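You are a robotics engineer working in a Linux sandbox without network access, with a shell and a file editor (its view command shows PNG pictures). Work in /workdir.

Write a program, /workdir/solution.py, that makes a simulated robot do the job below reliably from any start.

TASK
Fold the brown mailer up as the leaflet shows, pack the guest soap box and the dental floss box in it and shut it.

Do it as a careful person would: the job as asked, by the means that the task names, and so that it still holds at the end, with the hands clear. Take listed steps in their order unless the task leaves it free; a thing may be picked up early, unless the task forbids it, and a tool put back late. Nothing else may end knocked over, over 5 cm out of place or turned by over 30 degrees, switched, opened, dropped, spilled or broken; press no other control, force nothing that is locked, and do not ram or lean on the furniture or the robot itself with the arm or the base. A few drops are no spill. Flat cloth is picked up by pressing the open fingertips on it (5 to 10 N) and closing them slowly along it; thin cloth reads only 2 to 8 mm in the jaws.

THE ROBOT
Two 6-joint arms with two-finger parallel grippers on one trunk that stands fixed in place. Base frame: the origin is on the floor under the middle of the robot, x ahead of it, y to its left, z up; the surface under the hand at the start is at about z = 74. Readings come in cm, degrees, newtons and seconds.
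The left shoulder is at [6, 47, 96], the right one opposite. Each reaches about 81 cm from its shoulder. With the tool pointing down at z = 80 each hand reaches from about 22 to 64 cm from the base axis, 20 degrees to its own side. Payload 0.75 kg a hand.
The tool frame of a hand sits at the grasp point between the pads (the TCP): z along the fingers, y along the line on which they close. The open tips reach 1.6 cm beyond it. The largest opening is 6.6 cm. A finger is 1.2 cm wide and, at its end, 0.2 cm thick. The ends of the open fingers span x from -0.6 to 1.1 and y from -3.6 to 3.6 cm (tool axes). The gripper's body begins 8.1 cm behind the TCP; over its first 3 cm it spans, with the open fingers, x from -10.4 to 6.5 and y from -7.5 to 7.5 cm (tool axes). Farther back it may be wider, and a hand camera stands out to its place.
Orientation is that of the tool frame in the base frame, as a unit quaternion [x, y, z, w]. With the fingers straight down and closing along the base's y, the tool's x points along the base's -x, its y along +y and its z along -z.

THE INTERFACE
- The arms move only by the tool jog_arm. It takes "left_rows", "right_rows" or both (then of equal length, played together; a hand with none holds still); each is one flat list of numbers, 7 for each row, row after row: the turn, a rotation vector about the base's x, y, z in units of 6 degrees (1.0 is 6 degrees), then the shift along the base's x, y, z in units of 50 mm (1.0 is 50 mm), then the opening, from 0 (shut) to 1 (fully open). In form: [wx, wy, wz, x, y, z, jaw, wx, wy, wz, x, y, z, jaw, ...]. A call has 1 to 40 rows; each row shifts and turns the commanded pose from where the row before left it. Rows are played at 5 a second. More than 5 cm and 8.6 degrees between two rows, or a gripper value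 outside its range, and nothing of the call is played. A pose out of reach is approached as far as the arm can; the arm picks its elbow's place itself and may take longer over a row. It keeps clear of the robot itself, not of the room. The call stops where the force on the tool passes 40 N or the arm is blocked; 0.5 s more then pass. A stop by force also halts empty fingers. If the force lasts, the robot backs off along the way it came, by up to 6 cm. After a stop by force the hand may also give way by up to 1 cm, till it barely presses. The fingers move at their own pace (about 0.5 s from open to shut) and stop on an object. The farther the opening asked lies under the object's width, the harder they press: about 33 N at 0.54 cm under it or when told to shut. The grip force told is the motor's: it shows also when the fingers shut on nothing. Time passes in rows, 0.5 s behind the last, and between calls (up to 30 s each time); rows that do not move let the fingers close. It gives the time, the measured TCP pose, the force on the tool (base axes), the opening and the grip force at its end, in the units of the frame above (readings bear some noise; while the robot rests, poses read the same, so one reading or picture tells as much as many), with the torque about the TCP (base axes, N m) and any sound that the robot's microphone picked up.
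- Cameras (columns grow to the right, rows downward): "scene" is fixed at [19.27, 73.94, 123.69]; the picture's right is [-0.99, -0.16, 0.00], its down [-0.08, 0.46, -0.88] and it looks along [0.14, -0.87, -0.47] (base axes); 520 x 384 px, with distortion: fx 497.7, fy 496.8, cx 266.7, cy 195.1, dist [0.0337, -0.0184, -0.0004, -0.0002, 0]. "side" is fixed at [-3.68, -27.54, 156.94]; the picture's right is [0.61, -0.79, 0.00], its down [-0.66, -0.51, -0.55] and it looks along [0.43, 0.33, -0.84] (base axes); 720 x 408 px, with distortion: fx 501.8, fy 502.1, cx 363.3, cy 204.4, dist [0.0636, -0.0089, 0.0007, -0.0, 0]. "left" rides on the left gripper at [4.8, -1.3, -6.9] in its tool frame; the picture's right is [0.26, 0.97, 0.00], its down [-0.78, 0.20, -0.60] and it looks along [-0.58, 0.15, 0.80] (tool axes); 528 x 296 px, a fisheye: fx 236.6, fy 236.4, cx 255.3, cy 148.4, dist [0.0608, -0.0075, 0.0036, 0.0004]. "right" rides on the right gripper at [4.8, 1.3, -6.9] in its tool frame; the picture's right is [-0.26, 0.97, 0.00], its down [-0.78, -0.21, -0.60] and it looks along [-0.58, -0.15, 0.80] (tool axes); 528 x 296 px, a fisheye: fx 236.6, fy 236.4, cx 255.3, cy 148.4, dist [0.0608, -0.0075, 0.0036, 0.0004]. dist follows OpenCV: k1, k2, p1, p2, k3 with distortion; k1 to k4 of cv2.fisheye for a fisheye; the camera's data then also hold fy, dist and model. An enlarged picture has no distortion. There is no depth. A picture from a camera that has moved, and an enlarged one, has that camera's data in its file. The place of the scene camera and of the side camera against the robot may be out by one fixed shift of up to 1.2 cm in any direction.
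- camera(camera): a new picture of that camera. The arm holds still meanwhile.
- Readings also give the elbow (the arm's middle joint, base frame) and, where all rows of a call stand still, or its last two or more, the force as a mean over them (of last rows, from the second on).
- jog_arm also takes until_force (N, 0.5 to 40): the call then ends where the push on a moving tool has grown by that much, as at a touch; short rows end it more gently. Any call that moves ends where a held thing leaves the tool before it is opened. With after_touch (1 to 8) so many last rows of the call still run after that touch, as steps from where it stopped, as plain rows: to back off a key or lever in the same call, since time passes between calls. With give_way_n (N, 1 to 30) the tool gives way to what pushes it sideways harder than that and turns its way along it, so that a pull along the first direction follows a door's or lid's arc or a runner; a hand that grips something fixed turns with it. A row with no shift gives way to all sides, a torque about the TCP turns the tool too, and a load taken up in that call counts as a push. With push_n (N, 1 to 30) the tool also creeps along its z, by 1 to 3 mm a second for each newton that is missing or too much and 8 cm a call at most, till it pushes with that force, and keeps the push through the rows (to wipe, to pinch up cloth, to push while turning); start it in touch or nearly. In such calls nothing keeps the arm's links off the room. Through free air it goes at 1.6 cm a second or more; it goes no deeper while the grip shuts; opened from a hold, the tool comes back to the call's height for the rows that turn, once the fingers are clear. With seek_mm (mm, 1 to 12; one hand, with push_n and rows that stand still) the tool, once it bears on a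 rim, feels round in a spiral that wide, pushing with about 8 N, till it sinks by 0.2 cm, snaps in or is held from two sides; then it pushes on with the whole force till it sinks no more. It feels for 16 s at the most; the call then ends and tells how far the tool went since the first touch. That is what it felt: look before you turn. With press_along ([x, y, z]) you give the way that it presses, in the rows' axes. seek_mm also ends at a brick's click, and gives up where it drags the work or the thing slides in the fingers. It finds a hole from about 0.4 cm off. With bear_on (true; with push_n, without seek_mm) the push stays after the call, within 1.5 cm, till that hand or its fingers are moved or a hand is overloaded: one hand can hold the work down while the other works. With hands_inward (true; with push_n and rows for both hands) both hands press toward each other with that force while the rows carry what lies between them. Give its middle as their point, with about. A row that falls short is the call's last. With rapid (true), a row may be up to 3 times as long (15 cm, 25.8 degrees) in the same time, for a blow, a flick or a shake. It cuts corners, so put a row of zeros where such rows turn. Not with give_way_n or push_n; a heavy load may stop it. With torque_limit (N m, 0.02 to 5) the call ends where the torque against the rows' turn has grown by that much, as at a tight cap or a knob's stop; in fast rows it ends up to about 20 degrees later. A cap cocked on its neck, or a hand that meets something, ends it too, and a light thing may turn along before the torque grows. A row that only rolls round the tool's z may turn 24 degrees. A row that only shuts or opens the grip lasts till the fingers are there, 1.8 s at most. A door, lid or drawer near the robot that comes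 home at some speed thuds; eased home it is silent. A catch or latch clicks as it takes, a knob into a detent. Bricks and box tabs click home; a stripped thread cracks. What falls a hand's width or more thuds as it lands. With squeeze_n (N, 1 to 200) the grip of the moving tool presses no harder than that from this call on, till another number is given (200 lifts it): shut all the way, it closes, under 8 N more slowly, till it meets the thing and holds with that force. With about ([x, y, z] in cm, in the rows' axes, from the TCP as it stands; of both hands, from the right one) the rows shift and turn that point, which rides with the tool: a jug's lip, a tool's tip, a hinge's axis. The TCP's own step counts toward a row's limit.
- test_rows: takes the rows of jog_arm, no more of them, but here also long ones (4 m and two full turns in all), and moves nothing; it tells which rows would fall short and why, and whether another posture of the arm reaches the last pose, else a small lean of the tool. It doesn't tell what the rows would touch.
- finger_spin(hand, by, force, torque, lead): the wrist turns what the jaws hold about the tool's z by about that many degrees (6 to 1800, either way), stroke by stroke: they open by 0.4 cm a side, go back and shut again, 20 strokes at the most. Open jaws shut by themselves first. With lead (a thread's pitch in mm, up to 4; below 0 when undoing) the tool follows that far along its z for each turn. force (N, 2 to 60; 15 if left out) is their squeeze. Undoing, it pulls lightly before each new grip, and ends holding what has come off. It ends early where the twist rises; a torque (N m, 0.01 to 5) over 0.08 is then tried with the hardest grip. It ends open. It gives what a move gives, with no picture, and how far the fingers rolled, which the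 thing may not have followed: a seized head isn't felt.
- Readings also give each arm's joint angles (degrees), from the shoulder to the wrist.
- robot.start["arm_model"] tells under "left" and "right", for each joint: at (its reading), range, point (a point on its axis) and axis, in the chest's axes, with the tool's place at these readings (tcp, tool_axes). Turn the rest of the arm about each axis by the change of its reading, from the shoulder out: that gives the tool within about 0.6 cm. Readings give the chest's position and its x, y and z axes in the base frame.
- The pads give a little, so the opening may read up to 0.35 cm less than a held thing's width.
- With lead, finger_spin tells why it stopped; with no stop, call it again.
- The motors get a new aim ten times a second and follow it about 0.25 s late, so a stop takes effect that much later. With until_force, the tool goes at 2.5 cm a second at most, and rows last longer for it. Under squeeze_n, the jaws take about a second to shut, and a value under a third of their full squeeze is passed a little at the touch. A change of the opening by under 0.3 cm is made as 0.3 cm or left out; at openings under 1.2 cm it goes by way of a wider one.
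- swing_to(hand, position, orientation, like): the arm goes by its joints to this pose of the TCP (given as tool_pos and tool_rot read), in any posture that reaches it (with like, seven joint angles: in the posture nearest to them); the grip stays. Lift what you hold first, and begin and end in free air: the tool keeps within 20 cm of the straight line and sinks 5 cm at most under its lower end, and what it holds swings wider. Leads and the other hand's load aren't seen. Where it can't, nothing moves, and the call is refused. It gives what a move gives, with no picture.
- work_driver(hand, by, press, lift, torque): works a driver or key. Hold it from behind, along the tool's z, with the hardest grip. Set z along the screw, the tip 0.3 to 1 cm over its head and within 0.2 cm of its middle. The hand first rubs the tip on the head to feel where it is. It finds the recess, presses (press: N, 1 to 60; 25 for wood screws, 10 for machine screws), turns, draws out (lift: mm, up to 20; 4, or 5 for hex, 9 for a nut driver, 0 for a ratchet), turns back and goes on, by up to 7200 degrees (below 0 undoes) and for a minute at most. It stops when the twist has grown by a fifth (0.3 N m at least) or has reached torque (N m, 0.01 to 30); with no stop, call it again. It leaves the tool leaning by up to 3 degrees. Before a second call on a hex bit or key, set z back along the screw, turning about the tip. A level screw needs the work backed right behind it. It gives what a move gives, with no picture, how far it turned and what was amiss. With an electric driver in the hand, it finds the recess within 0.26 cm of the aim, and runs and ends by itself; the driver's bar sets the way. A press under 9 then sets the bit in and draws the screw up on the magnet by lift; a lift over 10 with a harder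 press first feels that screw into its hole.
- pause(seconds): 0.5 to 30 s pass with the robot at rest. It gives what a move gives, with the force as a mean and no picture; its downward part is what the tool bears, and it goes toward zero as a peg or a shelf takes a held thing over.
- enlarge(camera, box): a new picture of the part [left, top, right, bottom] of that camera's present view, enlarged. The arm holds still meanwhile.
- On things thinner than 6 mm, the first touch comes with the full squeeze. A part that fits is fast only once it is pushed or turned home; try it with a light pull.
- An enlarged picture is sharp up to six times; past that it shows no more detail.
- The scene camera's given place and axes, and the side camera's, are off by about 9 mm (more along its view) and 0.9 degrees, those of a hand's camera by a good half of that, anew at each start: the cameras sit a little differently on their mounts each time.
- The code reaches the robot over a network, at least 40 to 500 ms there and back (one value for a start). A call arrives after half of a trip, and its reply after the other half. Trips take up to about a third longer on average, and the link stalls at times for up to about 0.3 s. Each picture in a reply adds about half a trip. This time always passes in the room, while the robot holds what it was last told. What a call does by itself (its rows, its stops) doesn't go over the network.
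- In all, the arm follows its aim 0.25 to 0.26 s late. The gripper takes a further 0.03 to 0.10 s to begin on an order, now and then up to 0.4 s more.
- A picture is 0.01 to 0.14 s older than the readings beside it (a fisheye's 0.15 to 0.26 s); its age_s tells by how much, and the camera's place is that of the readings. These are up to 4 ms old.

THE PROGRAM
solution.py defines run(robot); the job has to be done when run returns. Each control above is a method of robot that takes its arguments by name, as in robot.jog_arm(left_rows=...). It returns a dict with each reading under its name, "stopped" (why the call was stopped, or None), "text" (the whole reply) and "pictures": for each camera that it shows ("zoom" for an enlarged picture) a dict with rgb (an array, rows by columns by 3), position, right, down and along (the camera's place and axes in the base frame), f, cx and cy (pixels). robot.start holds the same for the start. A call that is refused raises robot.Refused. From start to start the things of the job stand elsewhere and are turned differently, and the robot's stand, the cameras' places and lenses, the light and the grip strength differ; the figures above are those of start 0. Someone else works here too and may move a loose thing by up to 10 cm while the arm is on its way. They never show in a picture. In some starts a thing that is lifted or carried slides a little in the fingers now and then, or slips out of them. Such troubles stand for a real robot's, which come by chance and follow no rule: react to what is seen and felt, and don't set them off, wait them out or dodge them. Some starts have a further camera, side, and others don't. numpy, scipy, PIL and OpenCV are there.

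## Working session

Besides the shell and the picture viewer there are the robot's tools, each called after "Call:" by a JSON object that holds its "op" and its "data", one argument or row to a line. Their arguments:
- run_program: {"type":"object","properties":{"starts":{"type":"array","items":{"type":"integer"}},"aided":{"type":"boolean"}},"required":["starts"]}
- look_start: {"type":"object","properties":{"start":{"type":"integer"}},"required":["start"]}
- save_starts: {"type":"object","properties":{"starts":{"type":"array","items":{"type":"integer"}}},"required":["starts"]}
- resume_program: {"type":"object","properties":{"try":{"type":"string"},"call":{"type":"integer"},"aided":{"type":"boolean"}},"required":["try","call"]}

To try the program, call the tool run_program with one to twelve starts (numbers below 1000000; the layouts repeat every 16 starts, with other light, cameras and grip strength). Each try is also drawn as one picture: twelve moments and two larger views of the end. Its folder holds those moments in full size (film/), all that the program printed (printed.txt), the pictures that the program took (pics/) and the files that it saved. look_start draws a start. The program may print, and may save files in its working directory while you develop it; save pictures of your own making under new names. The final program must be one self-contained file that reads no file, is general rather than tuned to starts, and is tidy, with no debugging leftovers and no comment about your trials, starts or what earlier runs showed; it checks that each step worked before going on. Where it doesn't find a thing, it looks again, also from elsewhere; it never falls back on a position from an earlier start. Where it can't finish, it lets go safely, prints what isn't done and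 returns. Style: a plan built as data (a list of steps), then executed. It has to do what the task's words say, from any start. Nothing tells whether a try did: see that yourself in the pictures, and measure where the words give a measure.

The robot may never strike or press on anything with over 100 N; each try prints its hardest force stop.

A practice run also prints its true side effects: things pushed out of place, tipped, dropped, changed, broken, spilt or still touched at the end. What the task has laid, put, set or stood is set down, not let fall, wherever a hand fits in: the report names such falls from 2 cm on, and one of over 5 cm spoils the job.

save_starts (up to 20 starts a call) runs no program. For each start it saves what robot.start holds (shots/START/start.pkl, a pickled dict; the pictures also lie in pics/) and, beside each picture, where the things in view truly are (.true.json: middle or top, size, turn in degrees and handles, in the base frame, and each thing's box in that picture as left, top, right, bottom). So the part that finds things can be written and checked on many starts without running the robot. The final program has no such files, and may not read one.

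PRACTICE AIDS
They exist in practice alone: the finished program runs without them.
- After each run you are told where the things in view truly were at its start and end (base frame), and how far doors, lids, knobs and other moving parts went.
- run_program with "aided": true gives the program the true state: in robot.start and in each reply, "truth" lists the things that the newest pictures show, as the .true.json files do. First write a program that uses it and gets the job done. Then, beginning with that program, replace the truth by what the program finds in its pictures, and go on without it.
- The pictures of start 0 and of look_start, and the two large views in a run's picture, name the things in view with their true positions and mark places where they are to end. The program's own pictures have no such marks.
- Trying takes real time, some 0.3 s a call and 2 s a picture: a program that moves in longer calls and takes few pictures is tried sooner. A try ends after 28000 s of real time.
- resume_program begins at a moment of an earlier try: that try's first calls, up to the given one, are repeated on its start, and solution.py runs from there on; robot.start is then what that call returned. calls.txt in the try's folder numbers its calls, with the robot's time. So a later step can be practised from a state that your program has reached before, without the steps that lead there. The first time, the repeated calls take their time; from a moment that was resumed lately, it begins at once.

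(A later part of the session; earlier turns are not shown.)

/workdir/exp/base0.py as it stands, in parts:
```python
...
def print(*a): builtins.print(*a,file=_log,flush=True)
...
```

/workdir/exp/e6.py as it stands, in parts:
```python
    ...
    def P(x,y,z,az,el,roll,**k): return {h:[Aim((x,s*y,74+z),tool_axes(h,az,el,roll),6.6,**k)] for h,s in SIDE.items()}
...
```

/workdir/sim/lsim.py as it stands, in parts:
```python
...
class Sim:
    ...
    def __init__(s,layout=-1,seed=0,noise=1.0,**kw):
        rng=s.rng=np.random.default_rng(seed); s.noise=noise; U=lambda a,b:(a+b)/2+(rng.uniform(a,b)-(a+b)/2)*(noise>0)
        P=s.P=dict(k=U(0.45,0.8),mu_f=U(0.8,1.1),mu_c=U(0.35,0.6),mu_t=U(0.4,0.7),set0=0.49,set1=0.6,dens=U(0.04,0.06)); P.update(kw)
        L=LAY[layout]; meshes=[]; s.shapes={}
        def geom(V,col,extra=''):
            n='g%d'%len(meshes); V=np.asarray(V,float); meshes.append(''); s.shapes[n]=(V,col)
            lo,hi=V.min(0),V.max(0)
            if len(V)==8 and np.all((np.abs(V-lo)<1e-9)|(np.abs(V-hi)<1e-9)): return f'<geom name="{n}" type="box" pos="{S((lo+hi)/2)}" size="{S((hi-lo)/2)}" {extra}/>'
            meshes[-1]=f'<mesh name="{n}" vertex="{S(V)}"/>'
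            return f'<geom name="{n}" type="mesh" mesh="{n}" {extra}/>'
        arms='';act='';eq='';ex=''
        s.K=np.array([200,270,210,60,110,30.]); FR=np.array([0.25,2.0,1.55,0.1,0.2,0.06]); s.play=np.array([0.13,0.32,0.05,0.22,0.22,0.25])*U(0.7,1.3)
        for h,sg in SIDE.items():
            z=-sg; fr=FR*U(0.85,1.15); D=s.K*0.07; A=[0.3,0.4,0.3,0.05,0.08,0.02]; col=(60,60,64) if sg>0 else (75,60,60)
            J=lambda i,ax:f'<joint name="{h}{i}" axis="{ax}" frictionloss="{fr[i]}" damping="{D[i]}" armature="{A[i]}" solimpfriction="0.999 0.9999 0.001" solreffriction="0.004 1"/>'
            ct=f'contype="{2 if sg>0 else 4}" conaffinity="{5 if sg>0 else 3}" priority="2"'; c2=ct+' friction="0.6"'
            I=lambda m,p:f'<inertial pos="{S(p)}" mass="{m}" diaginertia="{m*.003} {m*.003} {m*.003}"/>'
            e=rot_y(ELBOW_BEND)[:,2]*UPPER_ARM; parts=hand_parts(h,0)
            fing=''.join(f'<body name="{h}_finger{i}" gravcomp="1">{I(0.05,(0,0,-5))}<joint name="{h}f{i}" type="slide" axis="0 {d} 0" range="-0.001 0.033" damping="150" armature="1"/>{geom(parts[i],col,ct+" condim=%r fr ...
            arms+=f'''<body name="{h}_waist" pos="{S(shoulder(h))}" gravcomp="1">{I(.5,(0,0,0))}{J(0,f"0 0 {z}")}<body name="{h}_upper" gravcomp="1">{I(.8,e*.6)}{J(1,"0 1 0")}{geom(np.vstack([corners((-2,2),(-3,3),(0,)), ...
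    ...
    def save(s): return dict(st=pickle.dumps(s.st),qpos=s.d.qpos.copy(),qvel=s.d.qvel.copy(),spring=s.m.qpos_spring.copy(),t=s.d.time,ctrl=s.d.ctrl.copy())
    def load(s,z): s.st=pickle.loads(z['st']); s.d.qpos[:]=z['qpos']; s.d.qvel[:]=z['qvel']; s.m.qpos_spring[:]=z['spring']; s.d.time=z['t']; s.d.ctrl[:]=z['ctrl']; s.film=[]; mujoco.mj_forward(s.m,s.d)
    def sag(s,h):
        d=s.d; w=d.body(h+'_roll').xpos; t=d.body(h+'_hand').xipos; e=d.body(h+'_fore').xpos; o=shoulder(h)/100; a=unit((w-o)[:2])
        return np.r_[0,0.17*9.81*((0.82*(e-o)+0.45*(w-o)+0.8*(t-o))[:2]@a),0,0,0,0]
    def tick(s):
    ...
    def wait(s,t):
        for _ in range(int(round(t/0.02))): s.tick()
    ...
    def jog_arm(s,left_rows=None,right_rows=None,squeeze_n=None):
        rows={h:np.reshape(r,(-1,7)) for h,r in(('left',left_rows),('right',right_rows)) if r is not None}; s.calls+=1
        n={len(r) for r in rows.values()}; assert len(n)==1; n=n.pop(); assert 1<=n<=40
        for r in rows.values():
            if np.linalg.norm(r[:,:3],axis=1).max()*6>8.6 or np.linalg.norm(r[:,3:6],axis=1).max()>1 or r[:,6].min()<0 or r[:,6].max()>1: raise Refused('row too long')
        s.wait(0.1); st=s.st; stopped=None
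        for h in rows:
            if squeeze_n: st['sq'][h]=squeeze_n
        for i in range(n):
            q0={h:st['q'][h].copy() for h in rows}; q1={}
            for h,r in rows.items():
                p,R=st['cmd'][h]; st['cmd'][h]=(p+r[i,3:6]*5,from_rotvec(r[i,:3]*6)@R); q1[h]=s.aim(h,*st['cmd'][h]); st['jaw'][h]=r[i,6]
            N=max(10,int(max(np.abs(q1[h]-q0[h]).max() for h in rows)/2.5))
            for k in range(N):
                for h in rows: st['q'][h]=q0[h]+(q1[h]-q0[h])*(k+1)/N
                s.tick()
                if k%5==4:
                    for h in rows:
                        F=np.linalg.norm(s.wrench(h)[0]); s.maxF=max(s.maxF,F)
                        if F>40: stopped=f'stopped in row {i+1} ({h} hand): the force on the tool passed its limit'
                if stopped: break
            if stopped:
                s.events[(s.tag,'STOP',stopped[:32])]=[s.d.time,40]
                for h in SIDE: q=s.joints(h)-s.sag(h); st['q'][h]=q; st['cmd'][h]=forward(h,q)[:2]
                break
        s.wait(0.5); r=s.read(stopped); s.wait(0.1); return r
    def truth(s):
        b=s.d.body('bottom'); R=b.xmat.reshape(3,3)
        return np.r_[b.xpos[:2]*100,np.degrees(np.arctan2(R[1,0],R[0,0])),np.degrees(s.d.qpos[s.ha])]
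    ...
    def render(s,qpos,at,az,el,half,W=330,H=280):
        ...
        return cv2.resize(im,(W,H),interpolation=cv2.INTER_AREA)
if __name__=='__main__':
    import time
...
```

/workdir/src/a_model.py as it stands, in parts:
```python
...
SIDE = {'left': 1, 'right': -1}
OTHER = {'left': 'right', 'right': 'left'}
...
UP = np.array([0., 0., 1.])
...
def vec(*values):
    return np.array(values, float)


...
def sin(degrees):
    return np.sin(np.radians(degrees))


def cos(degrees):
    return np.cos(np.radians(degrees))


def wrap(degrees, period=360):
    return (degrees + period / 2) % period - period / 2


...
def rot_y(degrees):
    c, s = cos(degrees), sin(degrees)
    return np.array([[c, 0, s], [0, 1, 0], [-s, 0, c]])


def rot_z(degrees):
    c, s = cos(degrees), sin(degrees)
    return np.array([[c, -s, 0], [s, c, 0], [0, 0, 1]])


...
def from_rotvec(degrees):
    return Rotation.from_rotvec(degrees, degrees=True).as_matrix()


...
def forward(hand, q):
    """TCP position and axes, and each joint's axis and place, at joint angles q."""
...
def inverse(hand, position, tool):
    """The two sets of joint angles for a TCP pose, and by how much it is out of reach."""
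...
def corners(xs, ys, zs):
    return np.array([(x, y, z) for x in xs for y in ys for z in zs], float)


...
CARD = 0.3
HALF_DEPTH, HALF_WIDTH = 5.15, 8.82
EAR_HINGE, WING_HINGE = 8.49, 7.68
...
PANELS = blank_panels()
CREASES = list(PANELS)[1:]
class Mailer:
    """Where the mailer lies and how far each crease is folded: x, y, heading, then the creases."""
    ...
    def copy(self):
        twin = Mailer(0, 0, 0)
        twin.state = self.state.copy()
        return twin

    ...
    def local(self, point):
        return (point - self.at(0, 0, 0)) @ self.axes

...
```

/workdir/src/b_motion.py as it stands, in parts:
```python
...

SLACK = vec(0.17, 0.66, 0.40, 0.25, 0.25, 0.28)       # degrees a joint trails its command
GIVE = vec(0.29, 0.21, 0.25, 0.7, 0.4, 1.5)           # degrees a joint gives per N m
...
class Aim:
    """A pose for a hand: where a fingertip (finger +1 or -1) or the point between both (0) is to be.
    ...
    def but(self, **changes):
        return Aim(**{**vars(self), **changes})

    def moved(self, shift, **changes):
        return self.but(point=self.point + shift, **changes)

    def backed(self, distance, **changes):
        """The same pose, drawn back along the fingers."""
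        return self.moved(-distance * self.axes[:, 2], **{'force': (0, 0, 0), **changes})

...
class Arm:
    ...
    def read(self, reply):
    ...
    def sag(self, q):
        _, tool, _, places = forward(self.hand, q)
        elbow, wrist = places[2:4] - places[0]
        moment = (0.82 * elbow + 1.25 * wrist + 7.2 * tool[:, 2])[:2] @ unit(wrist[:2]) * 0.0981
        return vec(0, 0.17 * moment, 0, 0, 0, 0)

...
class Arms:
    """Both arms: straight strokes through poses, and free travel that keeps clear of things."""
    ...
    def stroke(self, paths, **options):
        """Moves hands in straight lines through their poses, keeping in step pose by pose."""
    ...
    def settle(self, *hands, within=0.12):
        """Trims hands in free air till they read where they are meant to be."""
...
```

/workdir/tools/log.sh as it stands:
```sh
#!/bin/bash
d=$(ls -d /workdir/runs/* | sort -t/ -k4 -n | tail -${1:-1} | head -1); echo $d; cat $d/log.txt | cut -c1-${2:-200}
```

Call:
{"op": "run_program", "data": {
  "starts": [12],
  "aided": true
}}

```text
start 12: the program ran to its end; ended at 120 s after 93 calls; force stops 0; side effects: none; picture: runs/014_start12/film.png
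truly, at the start (base frame, cm): brown mailer middle [34.1, -6.1, 74.1], turned -87.0 degrees; guest soap box middle [43.4, 26.5, 74.9], turned -142.0 degrees; brown mailer inside top [34.5, -6.0, 74.3], turned -87.0 degrees; dental floss box middle [46.2, -27.0, 74.8], turned 13.0 degrees; brown mailer right outer wall middle [34.7, -17.8, 74.1], turned to -0.0 degrees (shut 90.0, open 0.0); brown mailer right back ear middle [42.6, -16.3, 74.1], turned to 0.0 degrees (shut 90.0, open 0.0); brown mailer right wall top middle [34.9, -21.0, 74.1], turned to -0.0 degrees (shut 90.0, open 0.0); brown mailer right inner wall middle [35.1, -24.2, 74.1], turned to -0.0 degrees (shut 90.0, open 0.0); brown mailer right front ear middle [26.8, -17.2, 74.1], turned to -0.0 degrees (shut 90.0, open 0.0); brown mailer back wall middle [42.1, -5.6, 74.1], turned to -0.0 degrees (shut 90.0, open 0.0); brown mailer right lid wing middle [50.6, -14.9, 74.1], turned to 0.0 degrees (shut 90.0, open 0.0); brown mailer left wall top middle [33.2, 8.9, 74.1], turned to -0.0 degrees (shut 90.0, open 0.0); brown mailer left outer wall middle [33.4, 5.7, 74.1], turned to -0.0 degrees (shut 90.0, open 0.0); brown mailer left inner wall middle [33.0, 12.0, 74.1], turned to -0.0 degrees (shut 90.0, open 0.0); brown mailer left back ear middle [41.4, 5.1, 74.1], turned to 0.0 degrees (shut 90.0, open 0.0); brown mailer front wall middle [26.1, -6.5, 74.1], turned to 0.0 degrees (shut 90.0, open 0.0)
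truly, at the end (base frame, cm): brown mailer middle [34.0, -6.0, 74.2], turned -87.0 degrees; guest soap box middle [43.4, 26.5, 74.9], turned -142.0 degrees; brown mailer inside top [34.4, -6.0, 74.3], turned -87.0 degrees; dental floss box middle [46.2, -27.0, 74.8], turned 13.0 degrees; brown mailer right back ear middle [42.5, -16.3, 74.2], turned to 0.0 degrees (shut 90.0, open 0.0); brown mailer left inner wall middle [33.0, 12.1, 74.2], turned to -0.0 degrees (shut 90.0, open 0.0); brown mailer right outer wall middle [34.6, -17.8, 74.2], turned to 0.0 degrees (shut 90.0, open 0.0); brown mailer right wall top middle [34.8, -21.0, 74.2], turned to -0.0 degrees (shut 90.0, open 0.0); brown mailer left wall top middle [33.2, 8.9, 74.2], turned to -0.0 degrees (shut 90.0, open 0.0); brown mailer right lid wing middle [50.5, -15.0, 74.1], turned to 0.0 degrees (shut 90.0, open 0.0); brown mailer left back ear middle [41.3, 5.1, 74.2], turned to 0.0 degrees (shut 90.0, open 0.0); brown mailer back wall middle [42.1, -5.6, 74.1], turned to -0.0 degrees (shut 90.0, open 0.0); brown mailer right inner wall middle [35.0, -24.1, 74.2], turned to -0.0 degrees (shut 90.0, open 0.0); brown mailer left outer wall middle [33.4, 5.7, 74.2], turned to 0.0 degrees (shut 90.0, open 0.0); brown mailer lid middle [49.9, -5.2, 74.1], turned to 0.0 degrees (shut 90.0, open 0.0); brown mailer left lid wing middle [49.4, 4.6, 74.2], turned to 0.0 degrees (shut 90.0, open 0.0)
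truly, parts that move: brown mailer right outer wall turns from 90 (shut) to 0 (open) degrees: -0 at the start, -0 to -0 on the way, 0 at the end; brown mailer right back ear turns from 90 (shut) to 0 (open) degrees: 0 at the start, 0 to 0 on the way, 0 at the end; brown mailer right wall top turns from 90 (shut) to 0 (open) degrees: -0 at the start, -0 to -0 on the way, -0 at the end; brown mailer right inner wall turns from 90 (shut) to 0 (open) degrees: -0 at the start, -0 to -0 on the way, -0 at the end; brown mailer right front ear turns from 90 (shut) to 0 (open) degrees: -0 at the start, -0 to -0 on the way, 0 at the end; brown mailer back wall turns from 90 (shut) to 0 (open) degrees: -0 at the start, -0 to -0 on the way, -0 at the end; brown mailer right lid wing turns from 90 (shut) to 0 (open) degrees: 0 at the start, 0 to 0 on the way, 0 at the end; brown mailer left wall top turns from 90 (shut) to 0 (open) degrees: -0 at the start, -0 to -0 on the way, -0 at the end
```

```bash
cd /workdir && tools/log.sh 1 150 | awk 'NR<=3 || /trav|sett|swng/ || NR%3==0 || !/step/'
```

```text
/workdir/runs/014_start12
start e [0. 0. 0.] dq [0. 0. 0. 0. 0. 0.] s [0 0 0 0 0 0] q [54. 25. 63. -0. 93. 53.]
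trav e [ 0.11 -0.02 -0.13] dq [-0.01  0.36 -0.4  -0.37  0.18  0.07] s [-1  1  1  1 -1 -1] q [ 41.  25. 108.  26.  36. -69.]
sett e [-0.   -0.04  0.14] dq [ 0.01 -0.16 -0.06 -0.01  0.18 -0.02] s [ 0  0 -1  1  1 -1] q [ 41.  24. 109.  26.  36. -69.]
step e [-0.24  0.01  0.1 ] dq [ 0.12 -0.37  0.44  0.27 -0.04 -0.48] s [ 1  1 -1 -1  1  1] q [ 41.  26. 105.  25.  38. -68.]
step e [ 0.08 -0.12  0.  ] dq [ 0.04  0.15 -0.28 -0.01  0.03 -0.16] s [-1 -1  1  1 -1 -1] q [ 41.  26. 109.  27.  35. -70.]
trav e [-0.02  0.1  -0.23] dq [ 0.01  0.28 -0.02 -0.38 -0.06 -0.19] s [-1  1  1  1 -1 -1] q [  39.   25.  113.   38.   32. -173.]
sett e [-0.27  0.04 -0.06] dq [ 0.19 -0.07  0.16 -0.37  0.26  0.74] s [ 1  0  1 -1  1  1] q [  39.   25.  113.   38.   32. -172.]
step e [-0.22 -0.28  0.12] dq [ 0.45 -0.06 -0.27 -0.48  0.32  0.48] s [ 1  1  1  1 -1 -1] q [  40.   28.  109.   38.   32. -172.]
step e [-0.21  0.18 -0.07] dq [-0.05  0.04 -0.12 -0.89  0.86  1.13] s [-1 -1 -1 -1  1  1] q [  39.   25.  113.   38.   33. -171.]
trav e [-0.14  0.11 -0.2 ] dq [ 0.14  0.05  0.41  0.07 -0.51  0.27] s [ 1  1  1  1 -1  1] q [ 41.  26. 115.  41.  29.   8.]
sett e [-0.    0.04 -0.03] dq [ 0.13 -0.03 -0.02 -0.77 -0.09  0.33] s [ 0 -1 -1 -1  1  1] q [ 41.  26. 114.  40.  29.   8.]
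step e [0.02 0.05 0.16] dq [-0.1  -0.21 -0.04 -0.22  0.33 -0.2 ] s [-1  1 -1 -1  1  1] q [ 40.  27. 112.  39.  31.   7.]
step e [ 0.19 -0.01 -0.03] dq [-0.15  0.23 -0.42 -0.36  0.22 -0.75] s [ 1 -1  1  1 -1 -1] q [ 42.  29. 112.  41.  28.   7.]
trav e [-0.14  0.14 -0.14] dq [-0.03  0.01  0.25  0.24 -0.01 -0.6 ] s [ 1  1 -1 -1  1 -1] q [ 54.  29. 104. -26.  39. -97.]
sett e [-0.03  0.08 -0.01] dq [-0.02  0.08 -0.2   0.25  0.49 -0.08] s [ 1  1 -1 -1  1  1] q [ 54.  29. 103. -26.  39. -96.]
step e [-0.17 -0.12  0.01] dq [ 0.17 -0.03 -0.05  0.39  0.09  0.17] s [ 1  1 -1  1  1  1] q [ 54.  31.  99. -25.  41. -98.]
step e [ 0.08  0.   -0.08] dq [-0.14  0.22 -0.3   0.35  0.17  0.2 ] s [-1 -1  1 -1 -1  0] q [ 54.  31. 103. -27.  37. -95.]
trav e [ 0.1   0.14 -0.01] dq [-0.25  0.09 -0.04 -0.09  0.18 -0.46] s [-1  1 -1  1  1 -1] q [  22.   37.  115.  105.   71. -153.]
sett e [-0.14  0.08  0.05] dq [-0.09  0.06  0.32  0.21  0.57 -0.86] s [-1  1  1  1  1 -1] q [  22.   37.  116.  105.   71. -153.]
step e [-0.27 -0.02  0.07] dq [ 0.07 -0.05  0.24 -0.11  0.46 -0.56] s [ 1  1 -1  1  1 -1] q [  23.   40.  112.  106.   71. -153.]
step e [-0.22  0.06 -0.18] dq [-0.06  0.36  0.17 -0.07  0.54 -0.77] s [-1 -1  1 -1 -1  1] q [  22.   37.  116.  105.   71. -153.]
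trav e [-0.12  0.04 -0.47] dq [ 0.04  0.32  0.11 -0.34 -0.33 -0.54] s [ 0 -1  1 -1 -1  1] q [ 22.  27. 118. 102.  69. 115.]
sett e [ 0.06 -0.01  0.09] dq [ 0.02 -0.07  0.05  0.31 -0.01  0.07] s [ 0 -1 -1  1 -1  1] q [ 22.  27. 117. 103.  69. 115.]
step e [0.09 0.01 0.06] dq [-0.   -0.12  0.07  0.23 -0.19 -0.17] s [-1  1 -1 -1  0  1] q [ 22.  28. 115. 102.  69. 117.]
step e [ 0.15 -0.16 -0.06] dq [ 0.2   0.21 -0.29  0.36 -0.31 -0.45] s [ 1 -1  1  1  0 -1] q [ 24.  30. 116. 105.  68. 113.]
trav e [-0.2  -0.01 -0.39] dq [ 0.1   0.36  0.19 -0.11  0.   -0.54] s [-1  1 -1 -1  1 -1] q [ 22.  28. 116. 102.  69. -44.]
sett e [0.07 0.02 0.01] dq [-0.05  0.04 -0.09 -0.01 -0.    0.12] s [-1 -1 -1 -1  1  1] q [ 22.  28. 116. 102.  69. -44.]
step e [ 0.1  -0.05  0.23] dq [ 0.05 -0.32 -0.1   0.02 -0.29  0.15] s [ 1  1 -1  1 -1  1] q [ 23.  29. 112. 102.  68. -42.]
step e [0.16 0.   0.14] dq [ 0.01 -0.2   0.15  0.59 -0.22 -0.44] s [-1 -1  1 -1  1 -1] q [ 22.  29. 116. 103.  69. -46.]
trav e [-0.28 -0.01 -0.27] dq [ 0.45  0.28  0.22 -0.58 -0.21  1.08] s [ 1  1 -1 -1 -1  1] q [ 59.  24. 115. -15.  29. 102.]
sett e [ 0.05 -0.17  0.08] dq [ 0.12 -0.05 -0.03 -0.38 -0.32  0.3 ] s [ 1 -1  1 -1 -1  1] q [ 59.  23. 115. -15.  29. 101.]
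step e [ 0.07 -0.01  0.08] dq [-0.05 -0.23  0.37 -0.35 -0.66  0.17] s [ 1  1  1 -1 -1  1] q [ 58.  27. 111. -15.  29. 100.]
step e [ 0.05  0.24 -0.16] dq [-0.29 -0.09  0.66 -0.14 -0.83 -0.47] s [-1 -1 -1  1  1 -1] q [ 58.  23. 115. -15.  29. 100.]
trav e [ 0.02  0.04 -0.08] dq [ 0.02  0.01  0.19  0.43 -0.24 -0.85] s [-1  1 -1  1  1 -1] q [ 24.  37. 114.  91.  48. -54.]
sett e [ 0.02 -0.03 -0.01] dq [ 0.03  0.04 -0.05  0.07 -0.02 -0.13] s [-1 -1 -1  1  1 -1] q [ 24.  37. 113.  91.  48. -53.]
step e [-0.03  0.13 -0.07] dq [-0.09 -0.07  0.4   0.47 -0.16 -0.78] s [-1  1 -1 -1  1  1] q [ 23.  38. 111.  89.  49. -51.]
step e [1.01 0.08 0.67] dq [-0.54 -0.54 -0.53  0.69 -0.25 -0.87] s [ 1 -1  1  1 -1 -1] q [ 25.  39. 111.  93.  47. -55.]
114.0 [-0.29  0.02 -1.27]
115.0 [-0.31 -0.14 -1.4 ]
swng e [-0.04  0.    1.11] dq [ 0.05 -1.89  0.48 -1.05 -0.05  1.3 ] s [-1 -1  1 -1  1  1] q [ 24.  33. 114.  88.  48. -49.]
swng e [-0.11  0.03  0.23] dq [ 0.06 -0.53  0.22 -0.47 -0.09  0.8 ] s [-1 -1  1 -1  1  1] q [ 24.  32. 114.  87.  48. -48.]
swng e [0.01 0.12 0.28] dq [-0.14 -0.56  0.19 -0.52 -0.03  0.33] s [-1  1 -1  1  0 -1] q [ 24.  34. 114.  89.  48. -50.]
swng e [-0.06  0.14  0.15] dq [-0.17 -0.32  0.13 -0.57  0.16  0.76] s [-1  1 -1 -1  1  1] q [ 23.  36. 111.  87.  49. -48.]
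swng e [-0.08  0.02  0.02] dq [-0.01 -0.07 -0.   -0.37  0.08  0.3 ] s [ 1 -1  1  1 -1 -1] q [ 24.  35. 114.  89.  49. -50.]
```

View /workdir/view/a.png

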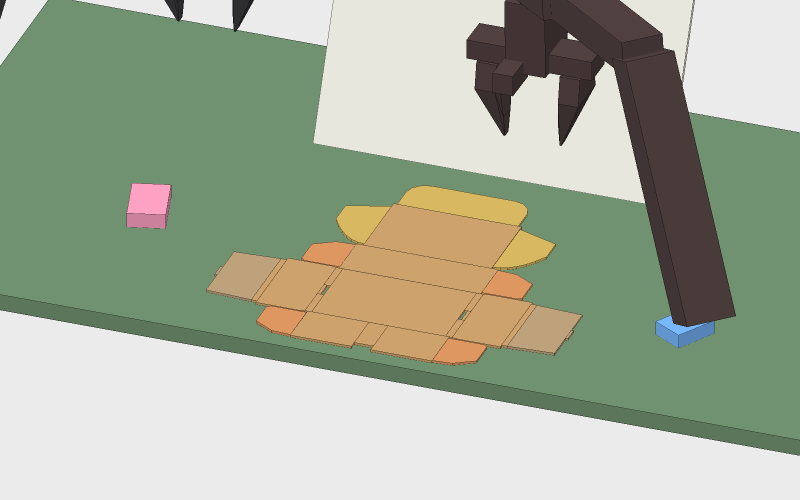

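```bash
cd /workdir && cat > tools/servo3.py <<'EOF'
import pickle,sys
exec(open('src/a_model.py').read()); exec(open('src/b_motion.py').read())
np.set_printoptions(precision=2,suppress=True,linewidth=200)
D=pickle.load(open(sys.argv[1]+'/data.pkl','rb'))
for h in SIDE:
    L=[d for d in D if d['h']==h and d['tag'] in('step','trav')][:-5]
    E=[];S=[];G=[]
    for d in L:
        q=d['q']; qc=min((q+wrap(x-q) for x in inverse(h,*d['cmd'])[0]),key=lambda x:np.abs(x-q).sum())
        p,R,ax,pt=forward(h,q); t=np.zeros(6)
        for m,c,n in[(0.8,0.35*pt[1]+0.65*pt[2],2),(0.75,0.4*pt[2]+0.6*pt[3],3),(0.8,pt[3]+R[:,2]*9-R[:,0]*1.5,6)]:
            t[:n]+=np.cross(ax[:n],(c-pt[:n])/100)[:,2]*-9.81*m
        E.append(q-qc);S.append(d['sense']);G.append(t)
    E,S,G=map(np.array,(E,S,G))
    for j in range(6):
        A=np.c_[-S[:,j],G[:,j],np.ones(len(E))]; x=np.linalg.lstsq(A,E[:,j],rcond=None)[0]; x2=np.linalg.lstsq(A[:,:2],E[:,j],rcond=None)[0]
        print(h[0],j,'slack,g,c',x,'rms %.2f'%(E[:,j]-A@x).std(),'| no c',x2,'%.2f'%(E[:,j]-A[:,:2]@x2).std(),'G',G[:,j].min().round(2),G[:,j].max().round(2))
EOF
python3 tools/servo3.py runs/014_start12; head -12 runs/014_start12/calls.txt | cut -c1-150
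```

```text
l 0 slack,g,c [0.06 0.   0.06] rms 0.11 | no c [0.06 0.  ] 0.11 G 0.0 0.0
l 1 slack,g,c [ 0.74 -0.05  1.65] rms 0.14 | no c [0.76 0.2 ] 0.15 G 6.13 7.14
l 2 slack,g,c [ 0.48  0.12 -0.17] rms 0.26 | no c [0.49 0.06] 0.26 G 1.88 3.0
l 3 slack,g,c [ 0.24 -0.16 -0.1 ] rms 0.33 | no c [0.23 0.12] 0.33 G -0.42 0.14
l 4 slack,g,c [ 0.2   0.   -0.09] rms 0.30 | no c [0.2  0.12] 0.30 G -0.65 0.16
l 5 slack,g,c [ 0.13 -0.57 -0.32] rms 0.43 | no c [ 0.13 -1.02] 0.43 G -0.11 0.11
r 0 slack,g,c [0.1  0.   0.04] rms 0.12 | no c [0.1 0. ] 0.12 G 0.0 0.0
r 1 slack,g,c [ 0.83  0.28 -0.53] rms 0.17 | no c [0.82 0.2 ] 0.17 G 6.12 7.13
r 2 slack,g,c [ 0.49 -0.24  0.68] rms 0.34 | no c [0.49 0.02] 0.34 G 1.92 3.01
r 3 slack,g,c [ 0.2   0.22 -0.04] rms 0.55 | no c [0.2  0.33] 0.55 G -0.42 0.14
r 4 slack,g,c [0.22 0.34 0.08] rms 0.39 | no c [0.22 0.24] 0.39 G -0.64 0.16
r 5 slack,g,c [ 0.25 -4.25 -0.23] rms 0.43 | no c [ 0.24 -4.57] 0.43 G -0.11 0.11
1 3.3 s jog_arm
2 4.2 s jog_arm
3 5.1 s jog_arm
4 6.0 s jog_arm
5 6.9 s jog_arm
6 7.8 s jog_arm
7 8.6 s jog_arm
8 9.6 s jog_arm
9 10.4 s jog_arm
10 11.3 s jog_arm
11 14.6 s jog_arm
12 15.5 s jog_arm
```

```bash
cd /workdir && python3 - <<'EOF'
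s=open('src/b_motion.py').read()
s=s.replace("vec(0.17, 0.66, 0.40, 0.25, 0.25, 0.28)   ","vec(0.08, 0.73, 0.46, 0.2, 0.2, 0.2)      ").replace("0.17 * moment","0.195 * moment")
open('src/b_motion.py','w').write(s)
s=open('sim/lsim.py').read()
s=s.replace("0.17*9.81","s.P['sag']*9.81").replace("dens=U(0.04,0.06))","dens=U(0.04,0.06),sag=U(0.175,0.215))").replace("[0.13,0.32,0.05,0.22,0.22,0.25]","[0.03,0.34,0.05,0.12,0.1,0.1]")
s=s.replace("q1[h]=s.aim(h,*st['cmd'][h]); st","q1[h]=s.aim(h,st['cmd'][h][0]+s.rng.normal(0,.06,3)*s.noise,from_rotvec(s.rng.normal(0,.25,3)*s.noise)@st['cmd'][h][1]) if np.abs(r[i,:6]).max()>1e-3 else q0[h]; st")
s=s.replace("    def truth(s):","""    def swing_to(s,hand,position,orientation,like=None):
        st=s.st; st['cmd'][hand]=(np.array(position),Rotation.from_quat(orientation).as_matrix()); q0=st['q'][hand].copy()
        if like is not None: st['q'][hand]=np.delete(like,2)
        q1=s.aim(hand,*st['cmd'][hand]); N=max(15,int(np.abs(q1-q0).max()))
        for k in range(N): st['q'][hand]=q0+(q1-q0)*(k+1)/N; s.tick()
        s.wait(0.7); return s.read()
    def truth(s):""")
open('sim/lsim.py','w').write(s)
EOF
cat > src/d_steps.py <<'EOF'


# ---------------------------------------------------------------- the steps

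def pointing(heading, dip, roll=0, lean=0):
    """Tool axes in the mailer's frame, as for the left hand.

    heading 0 points to the lid and 90 inward, dip 90 is straight down; roll 0 has the hand camera
    underneath; lean then tips the whole hand toward the robot."""
    return rot_y(-lean) @ rot_z(-heading) @ rot_y(90 + dip) @ rot_z(roll)


class Job:
    def __init__(self, robot):
        self.arms = Arms(robot)
        self.eyes = Eyes(robot, self.arms)
        self.mailer = None

    # -------- helpers

    def aim(self, hand, point, axes, opening, finger=0, force=(0, 0, 0), **more):
        """A pose given in the mailer's frame as for the left hand, mirrored for the right one."""
        s, frame = SIDE[hand], self.mailer.axes
        mirror = np.diag([1, s, 1])
        return Aim(self.mailer.at(*mirror @ point), frame @ mirror @ axes @ mirror, opening, s * finger,
                   frame @ mirror @ force, **more)

    def seen_by(self, hand, panel, u, v, z, mailer=None):
        """Where a point of the flat blank is in the mailer's frame, both mirrored for the right hand."""
        s, mailer = SIDE[hand], mailer or self.mailer
        return mailer.local(mailer.point(panel, u, s * v, z)) * (1, s, 1)

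    def obstacles(self):
        frames = self.mailer.frames()
        points = np.vstack([PANEL_POINTS[name] @ axes.T + shift for name, (axes, shift) in frames.items()])
        return np.c_[points, np.full(len(points), 0.3)]

    def travel(self, paths):
        self.arms.travel(paths, self.obstacles())

    def follow(self, hand, path, settle_at=None, **options):
        """Travels to the path's first pose and goes through the others."""
        self.travel({hand: path})
        if settle_at is not None:
            if settle_at:
                self.arms.stroke({hand: path[1:settle_at + 1]})
            self.arms.settle(hand)
        rest = path[(settle_at or 0) + 1:]
        if rest:
            self.arms.stroke({hand: rest}, **options)

    def look(self, **expected):
        self.mailer = self.eyes.track(self.mailer)

    def pin(self, hand, u, v, dip=60, force=14):
        """Presses the card down at one place."""
        on = self.aim(hand, (u, v, CARD + 0.5 * cos(dip)), pointing(90, dip), 0)
        self.follow(hand, [on.backed(3).moved(2 * UP), on.moved(0.8 * UP), on.but(force=-force * UP, rows=4)], 1)

    def unpin(self, hand):
        on = self.arms[hand].aim.but(force=(0, 0, 0), rows=1)
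        self.arms.stroke({hand: [on.moved(0.8 * UP, rows=3), on.backed(5).moved(3 * UP, pace=3)]})

    def flick(self, hand, hinge, heading, length, angle=45, dip=65):
        """Lifts a flap off the table by a fingertip pushed on its edge, and lets it spring back part way."""
        out = rot_z(-heading) @ (-1, 0, 0)
        axes = pointing(heading, dip, -90)

        def at(radius, degrees, lift=0.0, force=(0, 0, 0), **more):
            along = out * cos(degrees) + UP * sin(degrees)
            return self.aim(hand, vec(*hinge, lift) + radius * along, axes, 5, 1, force, **more)

        path = [at(length + 1, 0, 3), at(length + 0.8, 0, 0.7), at(length + 0.7, 0, 0, -2 * UP, rows=3),
                at(length - 0.15, 0, 0, -2 * UP - 6 * out, rows=5)]
        path += [at(length - 0.15, a, 0.1, -4 * (out * cos(a) + UP * sin(a)), pace=0.4)
                 for a in np.linspace(angle / 5, angle, 5)]
        path += [at(length + 1.5, angle - 10, 0.1)]
        self.follow(hand, path, 1)

    # -------- steps

    def flick_wing(self, hand):
        self.pin(OTHER[hand], 16, 2)
        self.flick(hand, (17, WING_HINGE), 90, 4.9)
        self.unpin(OTHER[hand])

    def lift_lid(self, hand):
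        self.pin(OTHER[hand], -3.4, 7.2, dip=37, force=18)
        shape = self.mailer.copy()
        axes = pointing(90, 32, -90)
        path = [self.aim(hand, p, axes, 6.6, 1) for p in [(15, 15, 3), (15, 13.5, 0.6), (15, 9.8, 0.6)]]
        for angle in (15, 30, 45, 60, 72):
            shape['back'], shape['lid'], shape[hand + ' wing'] = angle, 0.42 * angle, 25 + 0.2 * angle
            path.append(self.aim(hand, self.seen_by(hand, hand + ' wing', 15, 9.6, 0, shape),
                                 pointing(90, 32 - angle / 3, -90 + 1.2 * angle), 6.6, 1))
        path += [path[-2], path[-3], path[-4], path[-4].backed(6)]
        self.follow(hand, path, 1)

    def raise_back(self, hand):
        start = self.mailer['back']

        def at(angle, v, behind=0.15, **more):
            point = vec(HALF_DEPTH, v, CARD / 2) + rot_y(-angle) @ (4.5, 0, -behind)
            point[2] = max(point[2], 0.6)
            return self.aim(hand, point, pointing(95, 32, np.interp(angle, (15, 140), (-90, 15))), 6.6, 1, **more)

        path = [at(start, 16, 1.2), at(start, 13, 1.2), at(start, 6.8, 1.2)]
        path += [at(angle, 6.8) for angle in np.linspace(start + 10, 142, 9)]
        self.follow(hand, path, 1)
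        self.arms.wait(9)
        self.arms.stroke({hand: [at(angle, 6.8) for angle in (120, 100, 80, 60)] + [at(60, 17, pace=3)]})
        self.unpin(OTHER[hand])

    def drag(self, x, y, heading):
        paths = {}
        for hand in SIDE:
            on = self.aim(hand, (-1, 14, CARD + 0.2), pointing(90, 62), 0)
            paths[hand] = [on.moved(3 * UP), on.moved(0.8 * UP), on.but(force=-5 * UP, rows=3)]
        start = self.mailer.state[:3].copy()
        for part in np.linspace(0.25, 1, 4):
            self.mailer.state[:3] = start + part * (vec(x, y, heading) - start)
            for hand in SIDE:
                paths[hand].append(self.aim(hand, (-1, 14, CARD + 0.2), pointing(90, 62), 0, force=-5 * UP, pace=1))
        for path in paths.values():
            path += [path[-1].moved(UP, force=(0, 0, 0), rows=3), path[-1].moved(4 * UP, force=(0, 0, 0), pace=3)]
        self.travel(paths)
        self.arms.stroke({hand: path[1:] for hand, path in paths.items()})

    def flick_front(self, hand):
        self.pin(OTHER[hand], 1.6, 7.2, dip=37, force=18)
        self.flick(hand, (-HALF_DEPTH, -2.8), 0, 5.75, dip=70)

    def raise_front(self, hand):
        start = self.mailer['front']

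        def at(angle, radius=4.4, behind=0.15, **more):
            point = vec(-HALF_DEPTH, 2.5, CARD / 2) + rot_y(angle) @ (-radius, 0, -behind)
            point[2] = max(point[2], 0.45)
            return self.aim(hand, point, pointing(0, 58, -90), np.interp(angle, (60, 110), (5, 0)), 1, **more)

        path = [at(0, 7.5).moved(3 * UP), at(0, 7), at(0, 5)]
        path += [at(angle, pace=0.8) for angle in np.linspace(start + 5, 142, 9)]
        self.follow(hand, path, 1)
        self.arms.wait(9)
        self.arms.stroke({hand: [at(angle) for angle in (120, 100, 80)] + [at(65, 8, pace=3)]})
        self.unpin(OTHER[hand])


def panel_points(outline, gap=1.5):
    """Points spread over a panel."""
    low, high = outline.min(0), outline.max(0)
    grid = corners(*[np.linspace(a, b, int((b - a) / gap) + 2) for a, b in zip(low, high)], (CARD / 2,))
    inside = [cv2.pointPolygonTest(outline.astype(np.float32), tuple(p[:2]), True) > -0.2 for p in grid]
    return np.vstack([grid[inside], np.c_[outline, np.full(len(outline), CARD / 2)]])


PANEL_POINTS = {name: panel_points(panel['outline']) for name, panel in PANELS.items()}

PLAN = [('flick_wing', 'left'), ('lift_lid', 'left'), ('raise_back', 'left'), ('drag', 39, 0, 0),
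        ('flick_front', 'left'), ('raise_front', 'left')]
EOF
cat > sim/dev.py <<'EOF'
# dev.py FROM TO [seed=..] [film=n] [view=az,el;az,el] [t=a,b] [half=..] [at=u,v,z] [P overrides]
import sys,os,pickle
sys.path.insert(0,'/workdir/sim')
from lsim import *
np.set_printoptions(precision=1,suppress=True,linewidth=200)
for f in('b_motion','d_steps'): exec(compile(open(f'/workdir/src/{f}.py').read(),f'/workdir/src/{f}.py','exec'))
class Eyes:
    def __init__(s,robot,arms): s.sim=robot
    def track(s,m=None,*a,**k):
        m=Mailer(0,0,0); m.state=s.sim.truth()+s.sim.rng.normal(0,1,3+len(CREASES))*np.r_[.08,.08,.3,[1.5]*len(CREASES)]*s.sim.noise; return m
    def item(s,n): t=s.sim.item(n); return t[[0,1,3]]+s.sim.rng.normal(0,1,3)*(.1,.1,1.5)*s.sim.noise
def short(t): return 'M %.1f %.1f %.0f | '%tuple(t[:3])+' '.join('%s=%.0f'%(''.join(w[0] for w in n.split()) if ' ' in n else n,a) for n,a in zip(CREASES,t[3:]) if abs(a)>2.5)
def state(job): return pickle.dumps(({h:vars(a) for h,a in job.arms.arms.items()},{k:v for k,v in vars(job).items() if k not in('arms','eyes')}))
def restore(job,z):
    A,J=pickle.loads(z)
    for h in SIDE: vars(job.arms[h]).update(A[h])
    vars(job).update(J)
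def go(a,b,seed=0,noise=1,save=True,quiet=False,layout=-1,**kw):
    sim=Sim(layout,seed,noise,**kw); job=Job(sim)
    if a>0: z=pickle.load(open(f'/workdir/sim/snap{a}.pkl','rb')); sim.load(z[0]); restore(job,z[1])
    for i in range(a,b+1):
        st=PLAN[i]; sim.tag='%d'%i; job.mailer=job.eyes.track(); n0=len(sim.film)
        try: getattr(job,st[0])(*st[1:])
        except Failed as e: print('FAILED',repr(e))
        if not quiet:
            print(i,st,'t=%.0f'%sim.d.time,short(sim.truth()))
            if len(sim.film)>n0:
                T=np.degrees([f[2][sim.ha] for f in sim.film[n0:]]); print('     max',short(np.r_[0,0,0,T.max(0)*(T.max(0)>T[-1]+8)])[13:])
            print('    ','; '.join('%s/%s %.0fN@%.0f'%(k[1],k[2],v[1],v[0]) for k,v in sim.events.items() if k[0]==sim.tag).replace('left','L').replace('right','R').replace('_finger','f'))
        if save: pickle.dump((sim.save(),state(job)),open(f'/workdir/sim/snap{i+1}.pkl','wb'))
    return sim,job
def film(sim,n,views,t=None,half=17,at=(0,0,6),cols=6,W=230,H=200):
    F=[f for f in sim.film if t is None or t[0]<=f[0]<=t[1]]; a=sim.m.joint('m').qposadr[0]
    Q=np.array([f[2] for f in F]); e=np.cumsum(np.r_[0,np.abs(np.diff(Q[:,sim.ha],axis=0)).max(1).clip(0,0.1)+0.1*np.abs(np.diff(Q[:,:16],axis=0)).max(1)+1e-5])
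    cells=[]
    for k in np.searchsorted(e,np.linspace(e[-1]/n/2,e[-1],n)):
        f=F[min(k,len(F)-1)]; im=np.vstack([sim.render(f[2],np.r_[f[2][a:a+2]*100,74]+at,az,el,half,W,H) for az,el in views]); cv2.putText(im,'%s %.1f'%(f[1],f[0]),(3,12),0,0.4,(200,0,0),1); im[:,-1]=255; im[-2:]=255; cells.append(im)
    while len(cells)%cols: cells.append(cells[0]*0)
    cv2.imwrite('/workdir/view/a.png',np.vstack([np.hstack(cells[i:i+cols]) for i in range(0,len(cells),cols)])[...,::-1])
if __name__=='__main__':
    kw={k:eval(v) for k,v in(x.split('=') for x in sys.argv[3:])}; fk={k:kw.pop(k) for k in('t','half','at','cols','W','H') if k in kw}; n=kw.pop('film',0); views=np.reshape(kw.pop('view',(200,30)),(-1,2)); seeds=kw.pop('seeds',None)
    a,b=int(sys.argv[1]),int(sys.argv[2])
    if seeds:
        from multiprocessing import Pool
        def one(sd):
            sim,job=go(a,b,seed=sd,save=False,quiet=True,**kw); bad=[k for k,v in sim.events.items() if 'STOP' in k or 'LIMIT' in k[2] or (not any('finger' in x for x in k) and v[1]>3)]
            return '%d k%.2f f%.2f c%.2f t%.2f '%(sd,*[sim.P[k] for k in('k','mu_f','mu_c','mu_t')])+short(sim.truth())+' '+' '.join('/'.join(k)[:30] for k in bad)
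        for r in Pool(2).imap(one,range(1,seeds+1)): print(r)
    else:
        sim,job=go(a,b,save=kw.pop('save','seed' not in kw),**kw)
        if n: film(sim,n,views,**fk)
EOF
export OMP_NUM_THREADS=1; time python3 sim/dev.py 0 5 film=24 view=160,25 half=22 at=3,0,7
```

```text
0 ('flick_wing', 'left') t=21 M 32.9 -0.0 -1 | lw=23
     max  lw=46
     lid/Rf 9N@7; Lf/world 5N@15; L wing/Lf 7N@16
1 ('lift_lid', 'left') t=41 M 33.0 0.1 -1 | back=26 lid=11 lw=26
     max  back=69 lid=27 lw=48
     bottom/Rf 11N@28; L wing/Lf 1N@35
2 ('raise_back', 'left') t=67 M 32.2 0.2 4 | back=68 lid=13 lbe=11 lw=24
     max  back=121 lbe=24 lw=38
     bottom/Rf 11N@41; L back ear/Lf 1N@48; back/Lf 7N@49; R wing/R_hand 0N@51; L wing/L_hand 1N@63
3 ('drag', 39, 0, 0) t=73 M 38.5 -0.1 -0 | back=69 lid=14 lbe=11 lw=24
     max  
     L top/Lf 1N@70; R outer/Rf 12N@70; L outer/Lf 14N@70
4 ('flick_front', 'left') t=96 M 38.6 -0.1 -1 | front=21 back=69 lid=14 lbe=12 lw=25
     max  front=43
     bottom/Rf 11N@79; front/Lf 6N@92
FAILED Bumped('stopped in row 1 (left hand): the force on the tool passed its limit')
5 ('raise_front', 'left') t=101 M 38.6 -0.1 -1 | front=11 back=69 lid=14 lbe=12 lw=25
     max  front=21
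     bottom/Rf 9N@96; L_hand/platform 37N@97; front/Lf 0N@98; STOP/stopped in row 1 (L hand): th 40N@100
real	0m11.341s
user	0m11.129s
sys	0m0.080s
```

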